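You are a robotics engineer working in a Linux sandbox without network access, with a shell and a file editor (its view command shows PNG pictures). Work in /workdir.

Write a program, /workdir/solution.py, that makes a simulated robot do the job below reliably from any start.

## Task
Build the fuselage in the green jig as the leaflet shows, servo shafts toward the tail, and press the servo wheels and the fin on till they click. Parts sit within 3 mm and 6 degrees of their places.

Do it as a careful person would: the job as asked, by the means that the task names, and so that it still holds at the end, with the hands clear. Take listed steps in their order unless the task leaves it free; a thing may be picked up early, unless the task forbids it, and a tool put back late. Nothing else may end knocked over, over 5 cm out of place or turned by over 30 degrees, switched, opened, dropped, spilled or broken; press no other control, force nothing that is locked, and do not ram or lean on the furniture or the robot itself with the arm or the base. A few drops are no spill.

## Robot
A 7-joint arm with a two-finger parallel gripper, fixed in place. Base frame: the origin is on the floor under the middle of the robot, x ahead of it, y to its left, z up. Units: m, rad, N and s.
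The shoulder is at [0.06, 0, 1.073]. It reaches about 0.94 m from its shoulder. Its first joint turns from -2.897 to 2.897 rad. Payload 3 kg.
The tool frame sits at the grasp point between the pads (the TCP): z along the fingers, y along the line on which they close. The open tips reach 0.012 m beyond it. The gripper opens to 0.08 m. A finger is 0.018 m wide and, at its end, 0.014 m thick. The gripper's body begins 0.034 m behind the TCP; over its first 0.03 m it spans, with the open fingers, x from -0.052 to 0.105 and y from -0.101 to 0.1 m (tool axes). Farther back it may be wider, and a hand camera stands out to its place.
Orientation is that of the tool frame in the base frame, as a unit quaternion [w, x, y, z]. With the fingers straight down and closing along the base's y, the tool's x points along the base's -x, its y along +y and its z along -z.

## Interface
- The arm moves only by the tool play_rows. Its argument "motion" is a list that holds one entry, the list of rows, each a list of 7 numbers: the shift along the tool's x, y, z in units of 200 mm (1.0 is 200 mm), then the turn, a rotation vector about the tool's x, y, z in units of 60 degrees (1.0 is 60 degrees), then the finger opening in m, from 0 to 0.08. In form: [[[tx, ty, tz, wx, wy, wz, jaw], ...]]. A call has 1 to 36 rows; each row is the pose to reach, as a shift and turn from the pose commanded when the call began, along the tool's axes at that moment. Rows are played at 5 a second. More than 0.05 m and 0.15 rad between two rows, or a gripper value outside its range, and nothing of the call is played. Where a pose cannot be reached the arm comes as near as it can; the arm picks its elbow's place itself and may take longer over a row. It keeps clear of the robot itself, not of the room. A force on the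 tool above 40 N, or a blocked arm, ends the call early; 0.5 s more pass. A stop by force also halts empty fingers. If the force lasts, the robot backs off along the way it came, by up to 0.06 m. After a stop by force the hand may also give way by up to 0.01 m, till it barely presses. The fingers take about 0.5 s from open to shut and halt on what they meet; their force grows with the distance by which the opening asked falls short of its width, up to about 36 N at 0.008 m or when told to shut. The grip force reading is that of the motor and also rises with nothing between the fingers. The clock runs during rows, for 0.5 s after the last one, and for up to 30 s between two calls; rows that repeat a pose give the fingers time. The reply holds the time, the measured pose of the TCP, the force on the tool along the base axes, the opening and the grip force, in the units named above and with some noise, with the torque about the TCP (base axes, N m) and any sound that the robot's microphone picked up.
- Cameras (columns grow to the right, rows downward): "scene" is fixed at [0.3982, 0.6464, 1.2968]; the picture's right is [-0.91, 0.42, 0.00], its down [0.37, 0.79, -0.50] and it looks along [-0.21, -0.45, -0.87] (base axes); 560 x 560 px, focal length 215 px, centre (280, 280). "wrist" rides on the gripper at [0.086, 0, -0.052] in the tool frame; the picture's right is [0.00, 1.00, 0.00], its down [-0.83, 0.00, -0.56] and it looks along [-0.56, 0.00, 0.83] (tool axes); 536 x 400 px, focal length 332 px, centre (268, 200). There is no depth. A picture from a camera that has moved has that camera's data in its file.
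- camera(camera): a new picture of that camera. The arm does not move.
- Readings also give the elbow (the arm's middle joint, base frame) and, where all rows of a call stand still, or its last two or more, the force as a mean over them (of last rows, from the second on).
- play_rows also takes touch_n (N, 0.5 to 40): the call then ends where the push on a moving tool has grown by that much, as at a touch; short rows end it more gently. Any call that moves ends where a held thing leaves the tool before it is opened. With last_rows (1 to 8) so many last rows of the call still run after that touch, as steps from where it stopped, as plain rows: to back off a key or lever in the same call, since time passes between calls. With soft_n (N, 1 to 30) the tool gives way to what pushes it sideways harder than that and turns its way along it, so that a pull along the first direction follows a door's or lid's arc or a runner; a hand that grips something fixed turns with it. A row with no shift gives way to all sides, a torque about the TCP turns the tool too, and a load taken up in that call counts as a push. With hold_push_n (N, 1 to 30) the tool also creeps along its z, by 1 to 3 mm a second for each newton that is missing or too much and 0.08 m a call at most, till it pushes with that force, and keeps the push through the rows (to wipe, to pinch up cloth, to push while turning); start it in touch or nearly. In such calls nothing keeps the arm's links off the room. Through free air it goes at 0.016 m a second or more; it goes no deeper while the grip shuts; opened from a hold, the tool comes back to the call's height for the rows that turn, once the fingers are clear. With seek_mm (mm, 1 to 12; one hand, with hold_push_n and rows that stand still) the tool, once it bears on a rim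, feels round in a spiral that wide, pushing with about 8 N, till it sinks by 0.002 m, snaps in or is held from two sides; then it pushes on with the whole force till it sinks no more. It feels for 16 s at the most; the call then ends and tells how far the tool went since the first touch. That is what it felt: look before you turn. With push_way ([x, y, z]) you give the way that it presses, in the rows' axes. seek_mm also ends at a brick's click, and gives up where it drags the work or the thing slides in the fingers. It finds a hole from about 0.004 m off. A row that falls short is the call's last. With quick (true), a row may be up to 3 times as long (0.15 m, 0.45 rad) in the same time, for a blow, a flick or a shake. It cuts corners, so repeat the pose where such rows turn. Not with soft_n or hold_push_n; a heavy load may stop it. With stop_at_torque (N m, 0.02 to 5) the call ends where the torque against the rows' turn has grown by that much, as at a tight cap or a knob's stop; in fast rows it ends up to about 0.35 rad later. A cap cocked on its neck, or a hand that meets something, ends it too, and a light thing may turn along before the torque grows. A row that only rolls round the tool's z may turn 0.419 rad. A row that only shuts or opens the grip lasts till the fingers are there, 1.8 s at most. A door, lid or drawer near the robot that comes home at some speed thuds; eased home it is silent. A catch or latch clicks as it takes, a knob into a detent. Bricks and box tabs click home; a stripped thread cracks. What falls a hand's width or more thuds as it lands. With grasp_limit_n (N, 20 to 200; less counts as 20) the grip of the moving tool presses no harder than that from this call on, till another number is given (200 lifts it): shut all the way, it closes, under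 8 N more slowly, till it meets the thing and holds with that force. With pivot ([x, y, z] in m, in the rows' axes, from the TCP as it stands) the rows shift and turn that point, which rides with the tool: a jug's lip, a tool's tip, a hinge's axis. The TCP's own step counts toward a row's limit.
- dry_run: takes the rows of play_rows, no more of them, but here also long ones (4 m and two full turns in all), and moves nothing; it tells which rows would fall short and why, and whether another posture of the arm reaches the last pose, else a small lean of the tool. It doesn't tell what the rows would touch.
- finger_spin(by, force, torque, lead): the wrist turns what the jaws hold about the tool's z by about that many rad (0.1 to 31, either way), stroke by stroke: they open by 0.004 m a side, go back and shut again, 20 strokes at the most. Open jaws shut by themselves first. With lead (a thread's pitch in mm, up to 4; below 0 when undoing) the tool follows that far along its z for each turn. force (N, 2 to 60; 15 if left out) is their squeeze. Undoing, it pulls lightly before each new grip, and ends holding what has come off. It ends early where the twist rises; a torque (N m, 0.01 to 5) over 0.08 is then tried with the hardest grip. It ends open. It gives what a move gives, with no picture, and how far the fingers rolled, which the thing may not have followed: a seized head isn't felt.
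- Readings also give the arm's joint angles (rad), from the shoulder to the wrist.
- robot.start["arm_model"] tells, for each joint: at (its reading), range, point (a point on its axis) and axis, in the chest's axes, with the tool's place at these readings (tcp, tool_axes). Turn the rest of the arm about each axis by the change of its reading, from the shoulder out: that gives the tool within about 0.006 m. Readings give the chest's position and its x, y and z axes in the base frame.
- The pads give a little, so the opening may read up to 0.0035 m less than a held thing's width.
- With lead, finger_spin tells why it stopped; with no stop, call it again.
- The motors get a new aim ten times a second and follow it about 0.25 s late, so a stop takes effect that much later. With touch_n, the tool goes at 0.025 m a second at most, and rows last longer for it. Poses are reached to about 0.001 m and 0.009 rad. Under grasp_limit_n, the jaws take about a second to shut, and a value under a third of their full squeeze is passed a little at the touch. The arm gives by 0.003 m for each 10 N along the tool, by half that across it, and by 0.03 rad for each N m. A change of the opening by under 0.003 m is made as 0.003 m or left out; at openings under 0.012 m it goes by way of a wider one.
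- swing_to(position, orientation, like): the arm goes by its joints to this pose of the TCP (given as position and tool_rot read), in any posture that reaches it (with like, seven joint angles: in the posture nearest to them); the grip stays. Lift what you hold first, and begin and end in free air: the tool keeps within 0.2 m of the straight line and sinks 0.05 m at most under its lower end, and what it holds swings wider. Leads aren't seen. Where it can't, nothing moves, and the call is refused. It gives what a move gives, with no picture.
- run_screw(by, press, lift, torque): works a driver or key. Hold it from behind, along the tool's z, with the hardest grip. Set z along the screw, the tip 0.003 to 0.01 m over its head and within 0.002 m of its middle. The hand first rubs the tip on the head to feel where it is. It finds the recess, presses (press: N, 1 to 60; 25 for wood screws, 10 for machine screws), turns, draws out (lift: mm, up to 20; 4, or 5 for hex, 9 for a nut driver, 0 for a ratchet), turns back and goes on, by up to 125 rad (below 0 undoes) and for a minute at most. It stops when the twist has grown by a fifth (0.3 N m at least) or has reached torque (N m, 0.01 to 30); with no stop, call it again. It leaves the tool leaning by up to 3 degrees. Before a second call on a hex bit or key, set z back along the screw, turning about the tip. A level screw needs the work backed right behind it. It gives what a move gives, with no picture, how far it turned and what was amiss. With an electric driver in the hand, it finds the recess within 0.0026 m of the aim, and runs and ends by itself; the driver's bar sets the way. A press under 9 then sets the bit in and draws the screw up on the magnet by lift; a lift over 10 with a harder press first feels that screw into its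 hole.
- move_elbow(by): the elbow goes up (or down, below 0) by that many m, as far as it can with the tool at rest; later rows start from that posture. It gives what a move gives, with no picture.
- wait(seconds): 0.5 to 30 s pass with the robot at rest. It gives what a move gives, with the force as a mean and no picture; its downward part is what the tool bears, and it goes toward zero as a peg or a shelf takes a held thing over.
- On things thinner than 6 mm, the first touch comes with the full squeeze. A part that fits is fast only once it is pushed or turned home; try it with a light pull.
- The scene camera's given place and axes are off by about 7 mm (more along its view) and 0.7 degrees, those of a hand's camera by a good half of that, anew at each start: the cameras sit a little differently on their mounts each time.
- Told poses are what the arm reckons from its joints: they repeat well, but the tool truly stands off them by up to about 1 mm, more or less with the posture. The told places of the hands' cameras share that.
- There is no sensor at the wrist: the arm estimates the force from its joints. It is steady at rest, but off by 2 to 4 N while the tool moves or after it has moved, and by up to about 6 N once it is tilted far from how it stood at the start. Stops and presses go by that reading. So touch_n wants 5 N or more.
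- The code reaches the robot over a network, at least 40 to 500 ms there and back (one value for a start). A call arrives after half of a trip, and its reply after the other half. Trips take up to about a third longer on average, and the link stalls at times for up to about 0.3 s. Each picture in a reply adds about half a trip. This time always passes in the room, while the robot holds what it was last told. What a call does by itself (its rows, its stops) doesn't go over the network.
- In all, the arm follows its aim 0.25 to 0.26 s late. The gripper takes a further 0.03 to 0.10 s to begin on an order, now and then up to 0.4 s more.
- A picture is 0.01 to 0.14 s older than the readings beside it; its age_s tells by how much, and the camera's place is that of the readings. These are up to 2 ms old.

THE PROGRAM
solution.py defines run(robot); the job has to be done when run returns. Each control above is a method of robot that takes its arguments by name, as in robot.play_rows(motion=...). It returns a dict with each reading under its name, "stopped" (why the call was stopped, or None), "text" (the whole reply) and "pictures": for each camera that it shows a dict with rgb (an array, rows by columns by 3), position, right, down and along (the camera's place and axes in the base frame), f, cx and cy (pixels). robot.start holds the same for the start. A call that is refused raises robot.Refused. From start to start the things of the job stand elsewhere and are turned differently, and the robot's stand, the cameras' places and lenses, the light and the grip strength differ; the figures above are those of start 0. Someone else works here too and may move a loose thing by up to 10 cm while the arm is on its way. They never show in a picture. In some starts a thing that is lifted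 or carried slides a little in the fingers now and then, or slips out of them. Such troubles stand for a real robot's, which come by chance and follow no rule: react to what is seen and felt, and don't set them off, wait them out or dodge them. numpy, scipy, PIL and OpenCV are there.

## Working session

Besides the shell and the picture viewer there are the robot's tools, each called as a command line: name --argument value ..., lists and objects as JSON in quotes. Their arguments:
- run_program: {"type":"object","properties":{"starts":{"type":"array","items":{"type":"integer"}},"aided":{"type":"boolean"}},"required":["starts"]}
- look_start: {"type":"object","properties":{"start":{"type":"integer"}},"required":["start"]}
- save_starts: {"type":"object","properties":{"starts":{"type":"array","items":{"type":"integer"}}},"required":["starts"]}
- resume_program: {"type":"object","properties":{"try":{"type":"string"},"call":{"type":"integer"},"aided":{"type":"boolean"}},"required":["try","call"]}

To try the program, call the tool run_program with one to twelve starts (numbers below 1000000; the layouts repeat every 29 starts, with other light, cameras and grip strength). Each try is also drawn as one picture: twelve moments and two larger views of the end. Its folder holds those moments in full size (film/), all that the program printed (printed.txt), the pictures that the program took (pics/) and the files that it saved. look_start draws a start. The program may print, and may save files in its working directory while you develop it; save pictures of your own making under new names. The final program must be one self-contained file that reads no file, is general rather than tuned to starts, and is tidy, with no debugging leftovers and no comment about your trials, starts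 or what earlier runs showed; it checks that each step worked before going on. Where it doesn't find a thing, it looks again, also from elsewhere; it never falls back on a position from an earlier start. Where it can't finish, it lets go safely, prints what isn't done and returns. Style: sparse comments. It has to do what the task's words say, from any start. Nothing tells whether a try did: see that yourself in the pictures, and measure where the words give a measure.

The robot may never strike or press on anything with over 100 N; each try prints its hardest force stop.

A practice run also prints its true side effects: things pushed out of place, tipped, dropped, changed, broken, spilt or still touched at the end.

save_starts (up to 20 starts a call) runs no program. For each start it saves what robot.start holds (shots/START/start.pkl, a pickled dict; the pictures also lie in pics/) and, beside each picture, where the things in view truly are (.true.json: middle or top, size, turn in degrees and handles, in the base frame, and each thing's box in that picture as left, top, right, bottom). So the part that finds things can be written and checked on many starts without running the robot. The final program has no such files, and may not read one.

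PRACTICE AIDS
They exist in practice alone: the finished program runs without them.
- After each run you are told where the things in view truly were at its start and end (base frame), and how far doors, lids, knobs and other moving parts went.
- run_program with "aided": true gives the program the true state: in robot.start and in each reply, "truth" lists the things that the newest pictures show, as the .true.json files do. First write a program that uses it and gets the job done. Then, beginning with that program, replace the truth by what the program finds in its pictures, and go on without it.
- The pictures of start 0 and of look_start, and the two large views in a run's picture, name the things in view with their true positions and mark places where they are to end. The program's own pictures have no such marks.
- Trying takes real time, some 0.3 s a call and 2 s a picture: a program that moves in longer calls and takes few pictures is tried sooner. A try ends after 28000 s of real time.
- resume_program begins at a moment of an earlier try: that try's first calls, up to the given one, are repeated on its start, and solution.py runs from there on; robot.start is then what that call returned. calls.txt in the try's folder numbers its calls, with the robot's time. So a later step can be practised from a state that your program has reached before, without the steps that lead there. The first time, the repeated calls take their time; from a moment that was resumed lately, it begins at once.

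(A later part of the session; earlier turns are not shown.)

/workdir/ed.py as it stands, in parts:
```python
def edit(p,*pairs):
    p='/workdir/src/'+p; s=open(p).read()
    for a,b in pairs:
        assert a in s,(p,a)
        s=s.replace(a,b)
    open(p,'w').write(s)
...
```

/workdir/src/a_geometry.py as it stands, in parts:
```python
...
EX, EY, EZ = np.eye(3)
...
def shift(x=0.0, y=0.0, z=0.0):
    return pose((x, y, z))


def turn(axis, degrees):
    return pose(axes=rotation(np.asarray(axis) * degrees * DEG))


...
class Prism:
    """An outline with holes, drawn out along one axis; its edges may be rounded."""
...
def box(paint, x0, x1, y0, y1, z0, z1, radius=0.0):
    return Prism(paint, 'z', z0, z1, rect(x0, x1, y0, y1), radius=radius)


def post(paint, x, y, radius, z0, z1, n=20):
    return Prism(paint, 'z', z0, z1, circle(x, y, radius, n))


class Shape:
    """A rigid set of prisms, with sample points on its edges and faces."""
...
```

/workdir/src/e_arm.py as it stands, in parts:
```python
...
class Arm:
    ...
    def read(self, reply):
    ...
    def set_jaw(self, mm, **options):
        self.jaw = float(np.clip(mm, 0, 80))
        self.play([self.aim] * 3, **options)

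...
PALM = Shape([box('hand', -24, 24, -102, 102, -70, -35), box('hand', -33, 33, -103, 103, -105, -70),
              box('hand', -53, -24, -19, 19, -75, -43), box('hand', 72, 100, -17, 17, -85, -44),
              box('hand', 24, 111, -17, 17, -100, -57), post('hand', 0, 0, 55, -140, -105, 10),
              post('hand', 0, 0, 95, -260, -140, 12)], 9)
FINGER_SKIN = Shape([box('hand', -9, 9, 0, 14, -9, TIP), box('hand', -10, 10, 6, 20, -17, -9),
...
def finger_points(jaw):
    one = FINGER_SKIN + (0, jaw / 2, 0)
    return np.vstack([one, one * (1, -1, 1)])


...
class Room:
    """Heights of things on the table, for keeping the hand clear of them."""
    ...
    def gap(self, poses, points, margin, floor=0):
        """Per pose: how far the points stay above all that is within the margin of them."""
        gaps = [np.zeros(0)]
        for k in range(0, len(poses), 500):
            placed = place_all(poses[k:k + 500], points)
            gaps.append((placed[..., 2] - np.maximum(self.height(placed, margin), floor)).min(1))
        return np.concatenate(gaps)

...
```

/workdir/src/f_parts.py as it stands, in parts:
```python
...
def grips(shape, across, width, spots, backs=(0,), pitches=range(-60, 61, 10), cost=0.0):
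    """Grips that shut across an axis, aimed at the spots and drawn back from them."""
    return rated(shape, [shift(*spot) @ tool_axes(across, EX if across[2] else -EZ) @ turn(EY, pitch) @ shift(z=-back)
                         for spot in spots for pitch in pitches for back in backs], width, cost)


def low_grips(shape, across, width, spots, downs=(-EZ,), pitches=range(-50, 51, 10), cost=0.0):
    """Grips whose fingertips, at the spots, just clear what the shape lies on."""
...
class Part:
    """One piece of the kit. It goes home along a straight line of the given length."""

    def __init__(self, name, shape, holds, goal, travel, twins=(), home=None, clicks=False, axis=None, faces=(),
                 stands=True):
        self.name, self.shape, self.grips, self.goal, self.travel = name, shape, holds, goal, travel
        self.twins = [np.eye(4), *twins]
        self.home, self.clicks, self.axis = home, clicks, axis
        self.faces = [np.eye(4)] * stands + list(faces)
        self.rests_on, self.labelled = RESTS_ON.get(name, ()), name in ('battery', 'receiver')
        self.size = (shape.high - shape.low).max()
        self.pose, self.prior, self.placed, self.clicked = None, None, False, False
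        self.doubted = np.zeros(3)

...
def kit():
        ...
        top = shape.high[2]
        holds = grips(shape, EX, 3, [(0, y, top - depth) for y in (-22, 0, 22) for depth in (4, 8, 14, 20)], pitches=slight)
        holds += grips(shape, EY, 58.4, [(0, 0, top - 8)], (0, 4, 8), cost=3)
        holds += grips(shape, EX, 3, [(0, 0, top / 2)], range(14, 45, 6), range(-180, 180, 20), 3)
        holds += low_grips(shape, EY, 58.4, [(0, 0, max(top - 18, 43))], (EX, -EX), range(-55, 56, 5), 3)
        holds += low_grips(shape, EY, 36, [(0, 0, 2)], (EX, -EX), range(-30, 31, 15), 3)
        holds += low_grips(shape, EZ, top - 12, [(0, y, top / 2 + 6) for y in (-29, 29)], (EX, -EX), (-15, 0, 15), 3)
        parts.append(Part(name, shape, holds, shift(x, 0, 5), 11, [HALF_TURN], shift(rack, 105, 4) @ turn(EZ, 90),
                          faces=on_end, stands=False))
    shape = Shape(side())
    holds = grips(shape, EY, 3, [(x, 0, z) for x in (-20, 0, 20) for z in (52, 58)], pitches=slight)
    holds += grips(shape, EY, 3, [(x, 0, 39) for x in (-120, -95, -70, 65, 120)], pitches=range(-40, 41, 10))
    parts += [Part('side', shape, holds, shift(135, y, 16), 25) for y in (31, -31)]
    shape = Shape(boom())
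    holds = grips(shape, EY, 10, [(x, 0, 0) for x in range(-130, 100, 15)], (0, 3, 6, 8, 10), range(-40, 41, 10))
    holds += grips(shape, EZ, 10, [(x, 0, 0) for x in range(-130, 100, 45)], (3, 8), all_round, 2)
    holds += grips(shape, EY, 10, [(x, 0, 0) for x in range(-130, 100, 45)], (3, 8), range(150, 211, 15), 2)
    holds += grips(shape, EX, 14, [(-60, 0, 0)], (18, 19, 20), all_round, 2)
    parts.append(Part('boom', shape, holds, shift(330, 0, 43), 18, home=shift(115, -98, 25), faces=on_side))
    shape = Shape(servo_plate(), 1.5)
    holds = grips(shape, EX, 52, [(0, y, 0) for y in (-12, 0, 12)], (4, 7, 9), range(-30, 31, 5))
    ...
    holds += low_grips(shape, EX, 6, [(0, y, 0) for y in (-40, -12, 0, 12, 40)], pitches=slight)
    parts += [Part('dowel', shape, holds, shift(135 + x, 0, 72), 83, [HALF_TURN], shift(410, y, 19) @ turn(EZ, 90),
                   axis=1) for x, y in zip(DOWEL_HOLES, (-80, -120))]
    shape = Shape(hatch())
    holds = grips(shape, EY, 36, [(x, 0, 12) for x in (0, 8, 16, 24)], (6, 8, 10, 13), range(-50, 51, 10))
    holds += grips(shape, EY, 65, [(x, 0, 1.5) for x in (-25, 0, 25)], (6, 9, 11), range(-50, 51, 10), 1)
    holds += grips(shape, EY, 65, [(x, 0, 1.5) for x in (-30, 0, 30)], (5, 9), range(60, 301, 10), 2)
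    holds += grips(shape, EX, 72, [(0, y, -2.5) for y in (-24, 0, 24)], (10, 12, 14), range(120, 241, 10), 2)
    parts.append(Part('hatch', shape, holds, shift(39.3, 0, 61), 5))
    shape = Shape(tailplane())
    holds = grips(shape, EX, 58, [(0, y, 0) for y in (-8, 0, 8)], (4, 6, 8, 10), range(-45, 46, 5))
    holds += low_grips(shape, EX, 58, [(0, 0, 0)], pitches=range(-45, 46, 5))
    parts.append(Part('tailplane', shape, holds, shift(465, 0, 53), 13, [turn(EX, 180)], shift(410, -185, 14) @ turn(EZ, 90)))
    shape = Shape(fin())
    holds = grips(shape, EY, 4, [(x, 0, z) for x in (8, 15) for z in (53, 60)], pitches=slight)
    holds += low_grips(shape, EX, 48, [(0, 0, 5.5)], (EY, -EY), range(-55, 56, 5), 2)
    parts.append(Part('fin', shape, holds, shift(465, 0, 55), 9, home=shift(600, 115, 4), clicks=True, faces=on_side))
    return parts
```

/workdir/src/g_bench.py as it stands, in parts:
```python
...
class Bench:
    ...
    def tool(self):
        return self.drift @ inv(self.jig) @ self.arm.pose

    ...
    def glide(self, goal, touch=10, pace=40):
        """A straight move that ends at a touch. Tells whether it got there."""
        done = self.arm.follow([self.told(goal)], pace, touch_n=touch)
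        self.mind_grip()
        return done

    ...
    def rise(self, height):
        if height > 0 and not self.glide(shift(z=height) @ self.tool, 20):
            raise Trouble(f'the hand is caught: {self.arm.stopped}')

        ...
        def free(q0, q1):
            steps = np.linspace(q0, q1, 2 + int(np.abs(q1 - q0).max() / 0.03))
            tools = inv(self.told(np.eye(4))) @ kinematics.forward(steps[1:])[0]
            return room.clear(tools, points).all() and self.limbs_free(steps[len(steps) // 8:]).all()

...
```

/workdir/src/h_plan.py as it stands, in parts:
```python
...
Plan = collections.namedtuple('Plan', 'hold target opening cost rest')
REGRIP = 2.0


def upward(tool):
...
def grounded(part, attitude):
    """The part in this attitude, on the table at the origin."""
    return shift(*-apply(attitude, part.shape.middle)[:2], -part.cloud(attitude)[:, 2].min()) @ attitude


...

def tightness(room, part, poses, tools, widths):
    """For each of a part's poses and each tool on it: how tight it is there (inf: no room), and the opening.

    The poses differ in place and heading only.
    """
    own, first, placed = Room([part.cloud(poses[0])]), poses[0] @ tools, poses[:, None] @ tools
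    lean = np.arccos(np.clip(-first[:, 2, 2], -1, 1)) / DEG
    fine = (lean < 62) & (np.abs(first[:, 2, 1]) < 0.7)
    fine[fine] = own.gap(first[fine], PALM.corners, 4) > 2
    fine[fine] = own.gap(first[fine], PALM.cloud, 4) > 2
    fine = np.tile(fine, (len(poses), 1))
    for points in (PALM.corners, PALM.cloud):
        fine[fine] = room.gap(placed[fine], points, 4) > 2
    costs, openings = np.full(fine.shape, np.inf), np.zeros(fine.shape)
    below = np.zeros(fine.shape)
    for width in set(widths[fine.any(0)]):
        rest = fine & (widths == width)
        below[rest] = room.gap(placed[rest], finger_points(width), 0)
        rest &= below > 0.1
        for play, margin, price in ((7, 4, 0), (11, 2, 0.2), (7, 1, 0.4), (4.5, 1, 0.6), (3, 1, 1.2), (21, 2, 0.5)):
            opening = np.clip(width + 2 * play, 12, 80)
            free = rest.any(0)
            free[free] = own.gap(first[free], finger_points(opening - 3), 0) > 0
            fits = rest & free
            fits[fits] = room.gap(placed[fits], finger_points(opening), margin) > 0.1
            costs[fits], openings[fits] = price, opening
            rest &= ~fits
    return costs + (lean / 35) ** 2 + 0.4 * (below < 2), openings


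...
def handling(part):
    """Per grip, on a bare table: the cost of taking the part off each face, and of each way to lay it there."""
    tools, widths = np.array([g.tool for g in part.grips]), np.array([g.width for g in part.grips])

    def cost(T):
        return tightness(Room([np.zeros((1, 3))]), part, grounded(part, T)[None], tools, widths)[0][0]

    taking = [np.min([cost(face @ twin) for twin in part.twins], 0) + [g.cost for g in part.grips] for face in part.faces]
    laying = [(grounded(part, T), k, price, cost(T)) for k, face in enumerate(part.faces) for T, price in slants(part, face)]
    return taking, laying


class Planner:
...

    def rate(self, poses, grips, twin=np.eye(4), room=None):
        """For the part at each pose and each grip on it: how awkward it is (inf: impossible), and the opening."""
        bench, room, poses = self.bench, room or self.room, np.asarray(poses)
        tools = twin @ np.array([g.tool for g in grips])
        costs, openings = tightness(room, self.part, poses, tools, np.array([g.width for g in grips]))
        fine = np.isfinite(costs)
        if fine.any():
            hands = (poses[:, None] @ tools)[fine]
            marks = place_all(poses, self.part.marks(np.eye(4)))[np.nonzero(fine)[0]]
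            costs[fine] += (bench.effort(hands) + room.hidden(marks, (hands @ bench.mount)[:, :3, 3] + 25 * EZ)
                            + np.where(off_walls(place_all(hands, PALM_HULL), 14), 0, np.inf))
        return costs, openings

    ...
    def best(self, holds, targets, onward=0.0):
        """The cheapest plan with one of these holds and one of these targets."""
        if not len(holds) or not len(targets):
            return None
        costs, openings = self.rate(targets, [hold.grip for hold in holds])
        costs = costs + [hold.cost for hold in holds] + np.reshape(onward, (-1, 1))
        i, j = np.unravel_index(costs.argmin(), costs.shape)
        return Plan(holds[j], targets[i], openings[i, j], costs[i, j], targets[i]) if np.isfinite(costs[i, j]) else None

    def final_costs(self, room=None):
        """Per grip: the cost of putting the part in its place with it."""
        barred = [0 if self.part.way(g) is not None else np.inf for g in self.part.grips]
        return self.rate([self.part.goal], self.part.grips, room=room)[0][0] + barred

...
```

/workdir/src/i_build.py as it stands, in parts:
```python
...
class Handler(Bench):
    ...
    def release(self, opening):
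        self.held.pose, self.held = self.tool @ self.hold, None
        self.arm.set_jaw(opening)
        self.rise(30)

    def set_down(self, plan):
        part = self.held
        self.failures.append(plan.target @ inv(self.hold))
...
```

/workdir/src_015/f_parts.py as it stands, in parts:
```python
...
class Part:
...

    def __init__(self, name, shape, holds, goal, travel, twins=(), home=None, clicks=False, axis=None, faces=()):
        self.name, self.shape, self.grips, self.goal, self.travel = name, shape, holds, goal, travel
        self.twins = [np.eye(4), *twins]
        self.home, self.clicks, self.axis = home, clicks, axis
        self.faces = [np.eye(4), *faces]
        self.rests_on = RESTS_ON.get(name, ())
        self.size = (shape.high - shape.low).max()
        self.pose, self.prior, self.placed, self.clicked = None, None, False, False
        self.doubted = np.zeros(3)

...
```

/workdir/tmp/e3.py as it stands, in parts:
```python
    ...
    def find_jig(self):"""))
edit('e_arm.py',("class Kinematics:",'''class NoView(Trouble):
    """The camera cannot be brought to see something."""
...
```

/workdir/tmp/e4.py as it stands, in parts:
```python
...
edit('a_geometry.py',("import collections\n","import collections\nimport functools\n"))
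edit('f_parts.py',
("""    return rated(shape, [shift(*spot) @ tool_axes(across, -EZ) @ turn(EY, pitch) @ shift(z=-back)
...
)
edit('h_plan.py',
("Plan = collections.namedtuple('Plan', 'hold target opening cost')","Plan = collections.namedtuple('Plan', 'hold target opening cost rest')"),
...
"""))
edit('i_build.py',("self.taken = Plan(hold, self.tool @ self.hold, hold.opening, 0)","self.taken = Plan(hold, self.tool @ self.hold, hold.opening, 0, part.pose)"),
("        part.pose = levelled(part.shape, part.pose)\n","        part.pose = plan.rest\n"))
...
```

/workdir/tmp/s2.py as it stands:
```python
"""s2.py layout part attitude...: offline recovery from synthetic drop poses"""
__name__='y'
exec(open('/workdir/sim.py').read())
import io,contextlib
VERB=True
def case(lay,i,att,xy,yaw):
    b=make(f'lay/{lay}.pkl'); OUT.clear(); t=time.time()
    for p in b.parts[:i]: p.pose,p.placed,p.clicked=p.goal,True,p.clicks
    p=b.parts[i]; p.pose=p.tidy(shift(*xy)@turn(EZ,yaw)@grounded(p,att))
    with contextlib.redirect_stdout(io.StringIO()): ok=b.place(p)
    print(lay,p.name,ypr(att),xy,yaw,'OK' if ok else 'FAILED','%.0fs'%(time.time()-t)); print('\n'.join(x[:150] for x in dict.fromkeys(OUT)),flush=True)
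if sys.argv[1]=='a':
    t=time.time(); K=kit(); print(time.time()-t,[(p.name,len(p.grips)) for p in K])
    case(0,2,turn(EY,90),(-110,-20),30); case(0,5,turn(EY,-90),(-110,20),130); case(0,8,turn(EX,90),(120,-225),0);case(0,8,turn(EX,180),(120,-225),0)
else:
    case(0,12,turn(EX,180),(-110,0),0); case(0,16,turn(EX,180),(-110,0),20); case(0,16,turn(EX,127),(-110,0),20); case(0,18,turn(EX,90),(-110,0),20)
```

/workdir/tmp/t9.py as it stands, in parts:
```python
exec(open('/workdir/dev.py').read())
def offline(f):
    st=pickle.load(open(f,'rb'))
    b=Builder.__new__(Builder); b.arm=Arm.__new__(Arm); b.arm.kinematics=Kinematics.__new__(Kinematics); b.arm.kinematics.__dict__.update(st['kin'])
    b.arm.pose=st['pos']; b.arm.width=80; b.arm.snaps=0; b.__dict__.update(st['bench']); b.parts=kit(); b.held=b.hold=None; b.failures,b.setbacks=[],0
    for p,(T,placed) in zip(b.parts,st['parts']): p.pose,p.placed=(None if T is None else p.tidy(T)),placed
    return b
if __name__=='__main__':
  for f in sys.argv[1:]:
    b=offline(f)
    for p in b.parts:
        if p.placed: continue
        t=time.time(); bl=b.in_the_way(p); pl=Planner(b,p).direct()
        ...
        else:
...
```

```bash
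cd /workdir && cp -r src src_028 && cat > tmp/e1.py <<'EOF'
import sys; sys.path.insert(0,'/workdir')
from ed import *
edit('e_arm.py',("""              box('hand', -53, -24, -19, 19, -75, -43), box('hand', 72, 100, -17, 17, -85, -44),
              box('hand', 24, 111, -17, 17, -100, -57), post('hand', 0, 0, 55, -140, -105, 10),
              post('hand', 0, 0, 95, -260, -140, 12)], 9)""",
"""              box('hand', -52.5, -24, -19, 19, -75, -44.5),
              Prism('hand', 'y', -17, 17, [(24, -57), (78, -57), (96, -47.5), (110, -67), (110, -100), (24, -100)]),
              post('hand', 0, 0, 55, -140, -105, 10), post('hand', 0, 0, 95, -260, -140, 12)], 9)"""))
edit('f_parts.py',
("""axis=None, faces=(),
                 stands=True):""","""axis=None, faces=()):"""),
("[np.eye(4)] * stands + list(faces)","[np.eye(4), *faces]"),
("faces=on_end, stands=False))","faces=on_end))"),
("""    parts += [Part('side', shape, holds, shift(135, y, 16), 25) for y in (31, -31)]""",
"""    holds += low_grips(shape, EX, 34, [(45, 0, 23.5)], (EY, -EY), (-50, -45, -40, 40, 45, 50), 3)
    holds += low_grips(shape, EZ, 45, [(x, 0, 22.5) for x in (-100, -70)], (EY, -EY), (-15, 0, 15), 3)
    holds += low_grips(shape, EZ, 66, [(x, 0, 33) for x in (-20, 0, 20)], (EY, -EY), slight, 3)
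    parts += [Part('side', shape, holds, shift(135, y, 16), 25, faces=on_side) for y in (31, -31)]"""),
("shift(39.3, 0, 61), 5))","shift(39.3, 0, 61), 5, faces=[turn(EY, 110), turn(EY, 180)]))"),
("""    holds += low_grips(shape, EX, 48, [(0, 0, 5.5)], (EY, -EY), range(-55, 56, 5), 2)
    parts.append(Part('fin', shape, holds, shift(465, 0, 55), 9, home=shift(600, 115, 4), clicks=True, faces=on_side))""",
"""    root = Shape([box('red', -24, 29.5, -3, 3, 6, 16)])
    holds += grips(root, EX, 53.5, [(2.75, y, 11) for y in (-4, -2, 0, 2, 4)], (7, 9), range(-140, 141, 5), 2)
    parts.append(Part('fin', shape, holds, shift(465, 0, 55), 9, home=shift(600, 115, 4), clicks=True,
                      faces=[turn(EX, 94), turn(EX, -94)]))"""))
edit('h_plan.py',
("def tightness(room, part, poses, tools, widths):","def tightness(room, part, poses, tools, widths, leaving=False):"),
("""    The poses differ in place and heading only.
""","""    The poses differ in place and heading only. Fingers that leave back out of a window before they rise.
"""),
("""            free[free] = own.gap(first[free], finger_points(opening - 3), 0) > 0
""","""            free[free] = own.gap(first[free] @ shift(z=-BACK_OUT * (leaving and part.name == 'side')), finger_points(opening - 3), 0) > 0
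"""),
("REGRIP = 2.0\n","REGRIP = 2.0\nBACK_OUT = 10\n"),
("""    def cost(T):
        return tightness(Room([np.zeros((1, 3))]), part, grounded(part, T)[None], tools, widths)[0][0]
""","""    def cost(T, leaving=False):
        return tightness(Room([np.zeros((1, 3))]), part, grounded(part, T)[None], tools, widths, leaving)[0][0]
"""),
("k, price, cost(T))","k, price, cost(T, True))"),
("def rate(self, poses, grips, twin=np.eye(4), room=None):","def rate(self, poses, grips, twin=np.eye(4), room=None, leaving=False):"),
("np.array([g.width for g in grips]))\n        fine = np.isfinite(costs)","np.array([g.width for g in grips]), leaving)\n        fine = np.isfinite(costs)"),
("self.rate(targets, [hold.grip for hold in holds])","self.rate(targets, [hold.grip for hold in holds], leaving=True)"),
("self.part.grips, room=room)[0][0]","self.part.grips, room=room, leaving=True)[0][0]"))
edit('i_build.py',("""        self.arm.set_jaw(opening)
        self.rise(30)
""","""        self.arm.set_jaw(opening)
        if self.tool[2, 2] > -0.9:
            self.glide(self.tool @ shift(z=-BACK_OUT))
        self.rise(30)
"""))
EOF
python3 tmp/e1.py && python3 build.py && cat > tmp/s4.py <<'EOF'
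import sys; A=sys.argv[1]; sys.argv=['x','none']
exec(open('/workdir/tmp/s2.py').read().split("if sys.argv[1]")[0])
if A=='a':
    case(0,2,turn(EY,90),(-90,-20),30); case(0,5,turn(EY,-90),(-90,20),130); case(0,3,turn(EY,-90),(150,-225),0);case(0,7,turn(EX,90),(120,-200),0);case(0,7,turn(EX,-90),(120,-200),0); case(0,8,turn(EX,90),(120,-190),0);case(0,8,turn(EX,180),(120,-190),0)
else:
    case(0,12,turn(EX,180),(-90,0),0); case(0,16,turn(EX,180),(-90,0),20); case(0,16,turn(EX,127),(-90,0),20); case(0,18,turn(EX,94),(-90,0),20); case(0,18,turn(EX,-94),(500,-100),120)
EOF
export OMP_NUM_THREADS=1 PYTHONWARNINGS=ignore; (timeout 550 python3 tmp/s4.py a > tmp/a.txt 2>&1 &  timeout 550 python3 tmp/s4.py b > tmp/b.txt 2>&1; wait); cat tmp/a.txt tmp/b.txt
```

```text
2535 lines
0 firewall (0.0 0.0 0.0 | 0.0 90.0 0.0) (-90, -20) 30 OK 26s
   aside boom (115.0 -98.0 25.0|0.0 0.0 0.0) (-100.0 0.0 6.0|0.0 0.0 180.0) 10 24.00 32.00 False 7.29
   aside firewall (-167.2 -65.0 1.5|0.0 82.0 0.0) (-13.5 0.0 38.6|0.0 -70.0 180.0) 58.40 72.40 72.40 False 20.73
   aside firewall (-106.7 -171.9 2.5|-120.0 0.0 8.0) (-13.9 0.0 45.1|180.0 45.0 180.0) 58.40 72.40 72.40 False 12.98
   plan firewall (0.0 0.0 5.0|0.0 0.0 0.0) (0.0 22.0 41.0|-90.0 0.0 180.0) 3 17.00 17.00 False 1.14
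0 low former (0.0 0.0 0.0 | 0.0 -90.0 0.0) (-90, 20) 130 OK 43s
   aside boom (115.0 -98.0 25.0|0.0 0.0 0.0) (-100.0 0.0 6.0|0.0 0.0 180.0) 10 24.00 32.00 False 7.29
   aside low former (-164.3 -125.0 8.3|180.0 82.0 180.0) (-13.5 0.0 36.2|0.0 -80.0 180.0) 58.40 67.40 80.00 False 21.46
   aside boom (-80.0 -35.0 8.0|-90.0 0.0 0.0) (-113.6 0.0 7.9|0.0 10.0 180.0) 10 24.00 24.00 False 7.43
   aside low former (295.0 -155.0 0.0|0.0 0.0 0.0) (14.0 0.0 41.2|180.0 -60.0 180.0) 58.40 72.40 72.40 False 13.22
   plan low former (270.0 0.0 5.0|0.0 0.0 0.0) (0.0 -22.0 45.0|90.0 0.0 180.0) 3 17.00 17.00 False 0.73
0 window former (0.0 0.0 0.0 | 0.0 -90.0 0.0) (150, -225) 0 OK 53s
   aside boom (-80.0 -64.1 27.6|-90.0 8.0 0.0) (-85.0 0.0 6.0|0.0 0.0 180.0) 10 24.00 24.00 False 5.77
   aside side (235.0 145.0 0.0|0.0 0.0 0.0) (-20.0 0.0 52.0|0.0 0.0 180.0) 3 17.00 17.00 False 4.14
   aside window former (430.0 167.5 6.9|-180.0 82.0 -90.0) (-11.1 29.0 43.5|90.0 0.0 90.0) 63.00 77.00 77.00 False 22.53
   aside servo (115.0 -110.0 16.0|0.0 0.0 0.0) (0.0 0.0 14.7|90.0 0.0 180.0) 22.80 36.80 36.80 False 4.16
   aside window former (475.0 154.8 2.5|180.0 0.0 8.0) (-14.1 0.0 56.5|180.0 55.0 180.0) 58.40 72.40 72.40 False 14.24
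   plan window former (90.0 0.0 5.0|0.0 0.0 0.0) (0.0 -22.0 61.0|90.0 0.0 180.0) 3 17.00 17.00 False 0.66
0 side (0.0 0.0 0.0 | 0.0 0.0 90.0) (120, -200) 0 FAILED 214s
   aside boom (-80.0 70.0 8.0|90.0 0.0 0.0) (-130.0 0.0 6.0|0.0 0.0 180.0) 10 24.00 24.00 False 6.54
   aside boom (-80.0 70.0 8.0|90.0 0.0 0.0) (3.6 0.0 7.9|180.0 10.0 180.0) 10 24.00 24.00 False 6.22
0 side (0.0 0.0 0.0 | 0.0 0.0 -90.0) (120, -200) 0 FAILED 43s
   aside boom (-95.0 25.0 8.0|120.0 0.0 0.0) (-130.0 0.0 6.0|0.0 0.0 180.0) 10 24.00 24.00 False 6.09
   aside side (-66.4 -78.5 21.8|120.0 -8.0 -90.0) (0.0 -11.1 33.0|0.0 0.0 -90.0) 66 80.00 80.00 False 29.00
   aside side (-66.4 -78.5 21.8|120.0 -8.0 -90.0) (-20.0 -11.1 33.0|0.0 0.0 -90.0) 66 75.00 80.00 False 29.47
0 boom (0.0 0.0 0.0 | 0.0 0.0 90.0) (120, -190) 0 OK 16s
   aside boom (-85.4 -68.1 12.0|120.0 0.0 90.0) (-41.4 7.9 0.0|10.0 0.0 90.0) 10 24.00 24.00 False 15.66
   aside boom (-91.9 -78.2 12.0|-60.0 0.0 35.0) (-60.0 17.9 6.5|-90.0 -70.0 180.0) 14 28.00 28.00 False 11.05
   plan boom (330.0 0.0 43.0|0.0 0.0 0.0) (35.0 0.0 6.0|180.0 0.0 180.0) 10 24.00 24.00 False 1.14
0 boom (0.0 0.0 0.0 | 0.0 0.0 180.0) (120, -190) 0 FAILED 57s
   aside boom (-90.1 -77.2 14.3|120.0 0.0 -115.0) (-60.0 -12.2 -14.6|90.0 40.0 -0.0) 14 28.00 28.00 False 21.84
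   aside boom (-5.0 166.2 12.0|180.0 0.0 -90.0) (-60.0 -17.7 3.1|-90.0 80.0 -180.0) 14 28.00 28.00 False 16.69
   aside boom (-131.2 -50.0 12.0|-90.0 0.0 -90.0) (-60.0 -17.7 3.1|90.0 -80.0 180.0) 14 28.00 28.00 False 16.13
   TROUBLE the boom cannot be gripped 
0 servo wheel (0.0 0.0 0.0 | 0.0 0.0 180.0) (-90, 0) 0 FAILED 19s
   TROUBLE the servo wheel cannot be gripped 
0 hatch (0.0 0.0 0.0 | 0.0 0.0 180.0) (-90, 0) 20 OK 10s
   aside hatch (-50.0 -170.0 22.7|-90.0 0.0 -180.0) (0.0 0.0 -7.5|0.0 0.0 0.0) 65 79.00 79.00 False 20.02
   aside hatch (108.3 -140.0 41.0|-0.0 70.0 180.0) (-33.2 0.0 -2.3|0.0 40.0 0.0) 65 79.00 79.00 False 15.90
   aside hatch (-65.0 -168.8 10.0|-90.0 8.0 0.0) (-10.0 0.0 20.4|180.0 50.0 180.0) 36 78.00 50.00 False 8.35
   plan hatch (39.3 0.0 61.0|0.0 0.0 0.0) (0.0 0.0 20.0|0.0 0.0 180.0) 36 50.00 50.00 False 0.35
0 hatch (0.0 0.0 0.0 | 0.0 0.0 127.0) (-90, 0) 20 FAILED 9s
   TROUBLE the hatch cannot be gripped 
0 fin (0.0 0.0 0.0 | 0.0 0.0 94.0) (-90, 0) 20 OK 7s
   aside fin (155.9 -166.2 7.8|-90.0 0.0 94.0) (2.8 9.0 11.6|90.0 85.0 180.0) 53.50 67.50 67.50 True 12.93
   plan fin (465.0 0.0 55.0|0.0 0.0 0.0) (2.8 10.4 17.4|90.0 45.0 180.0) 53.50 67.50 67.50 False 6.62
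0 fin (0.0 0.0 0.0 | 0.0 0.0 -94.0) (500, -100) 120 FAILED 11s
   TROUBLE the fin cannot be gripped 
```

```bash
cd /workdir && export OMP_NUM_THREADS=1 PYTHONWARNINGS=ignore; (timeout 560 python3 sim.py 24 25 26 27 28 0 1 2 > tmp/a.txt 2>&1 &  timeout 560 python3 sim.py 3 4 5 6 8 9 10 > tmp/b.txt 2>&1; wait); cut -c1-150 tmp/a.txt tmp/b.txt
```

```text
24 58s
   aside boom (-80.0 -50.0 8.0|-90.0 0.0 0.0) (5.0 0.0 8.0|180.0 0.0 180.0) 10 24.00 24.00 False 4.53
   aside receiver (-20.0 -125.0 22.6|90.0 -8.0 0.0) (20.8 0.0 12.0|180.0 -60.0 180.0) 16.00 30.00 30.00 False 7.35
   aside servo plate (-95.0 -155.0 1.5|-60.0 0.0 0.0) (0.0 14.4 13.0|-90.0 -15.0 180.0) 52 66.00 66.00 True 8.12
25 44s
   aside boom (415.0 220.0 8.0|-60.0 0.0 0.0) (-8.6 0.0 7.9|0.0 10.0 180.0) 10 24.00 24.00 False 4.59
   aside hatch (-50.0 -168.8 10.0|-90.0 8.0 0.0) (-8.4 0.0 22.0|180.0 40.0 180.0) 36 50.00 50.00 True 7.67
26 35s
   aside servo plate (-35.0 -125.0 6.6|180.0 0.0 -8.0) (0.0 -18.2 14.0|-90.0 30.0 180.0) 52 66.00 66.00 True 10.67
27 41s
   aside battery (-80.0 -20.0 16.0|-90.0 0.0 0.0) (0.0 0.0 9.0|90.0 0.0 180.0) 62.00 76.00 76.00 True 6.01
28 45s
   aside receiver (-80.0 -170.0 8.0|180.0 0.0 90.0) (0.0 8.9 -1.6|-90.0 80.0 0.0) 26.00 40.00 40.00 False 9.32
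   aside receiver (-80.0 -185.0 21.9|0.0 0.0 8.0) (0.0 11.5 9.6|90.0 50.0 180.0) 26.00 40.00 40.00 False 6.60
0 51s
   aside boom (-80.0 -50.0 8.0|-90.0 0.0 0.0) (-40.0 0.0 10.0|0.0 0.0 180.0) 10 24.00 24.00 False 5.32
   aside battery (295.0 -95.0 11.0|0.0 0.0 -90.0) (0.0 -6.0 0.0|-90.0 -90.0 0.0) 62.00 76.00 76.00 False 10.39
   aside battery (280.0 -110.0 18.3|180.0 0.0 -15.0) (0.0 -15.6 9.0|90.0 -60.0 180.0) 62.00 76.00 76.00 False 7.59
   ! unreachable (617.5 -118.8 51.9 | -157.2 26.2 179.3) q4 2.53
   ! unreachable (617.5 -118.7 39.9 | -157.2 26.2 179.3) q4 2.57
   ! unreachable (617.4 -118.5 46.9 | -157.2 26.2 179.3) q4 2.58
   no low way
1 37s
   aside boom (-80.0 -50.0 8.0|-90.0 0.0 0.0) (-40.0 0.0 8.0|180.0 0.0 180.0) 10 24.00 24.00 False 5.00
   aside hatch (-80.0 -155.0 5.0|90.0 0.0 0.0) (26.1 0.0 17.6|0.0 20.0 180.0) 36 50.00 50.00 True 5.63
2 31s
   aside receiver (-80.0 -110.0 21.0|60.0 0.0 0.0) (12.0 0.0 20.8|0.0 30.0 180.0) 16.00 38.00 30.00 True 8.33
3 38s
   aside boom (-80.0 -35.0 8.0|-90.0 0.0 0.0) (20.0 0.0 10.0|180.0 0.0 180.0) 10 24.00 24.00 False 4.91
4 36s
   aside hatch (-80.0 -155.0 5.0|-90.0 0.0 0.0) (-2.1 0.0 17.6|180.0 20.0 180.0) 36 50.00 50.00 True 5.28
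5 36s
   aside servo (-20.0 -140.0 16.0|120.0 0.0 0.0) (4.4 0.0 7.2|0.0 20.0 180.0) 11.80 25.80 25.80 False 5.82
6 34s
   no low way
   aside hatch (-50.0 -170.0 5.0|-120.0 0.0 0.0) (-23.1 0.0 12.3|0.0 10.0 180.0) 65 79.00 79.00 False 4.71
8 47s
   aside battery (-80.0 -185.0 16.0|-90.0 0.0 0.0) (-17.4 0.0 20.7|180.0 40.0 180.0) 22.00 44.00 36.00 True 9.13
   aside servo (-35.0 -199.7 5.9|180.0 0.0 90.0) (0.0 9.0 1.0|-90.0 90.0 0.0) 32 46.00 46.00 False 13.45
   aside servo (-20.0 -215.1 17.0|0.0 0.0 15.0) (0.0 9.7 1.8|90.0 50.0 180.0) 32 46.00 46.00 False 9.10
9 32s
   plan tailplane (465.0 0.0 53.0|0.0 0.0 0.0) (0.0 2.1 13.4|-90.0 -45.0 180.0) 58 72.00 72.00 False 7.52
10 42s
   aside boom (-80.0 -50.0 8.0|-90.0 0.0 0.0) (-40.0 0.0 8.0|0.0 0.0 180.0) 10 24.00 24.00 False 4.72
   aside servo (-80.0 -140.1 17.0|0.0 0.0 15.0) (0.0 9.6 -0.8|-90.0 -60.0 180.0) 32 46.00 46.00 False 9.92
```

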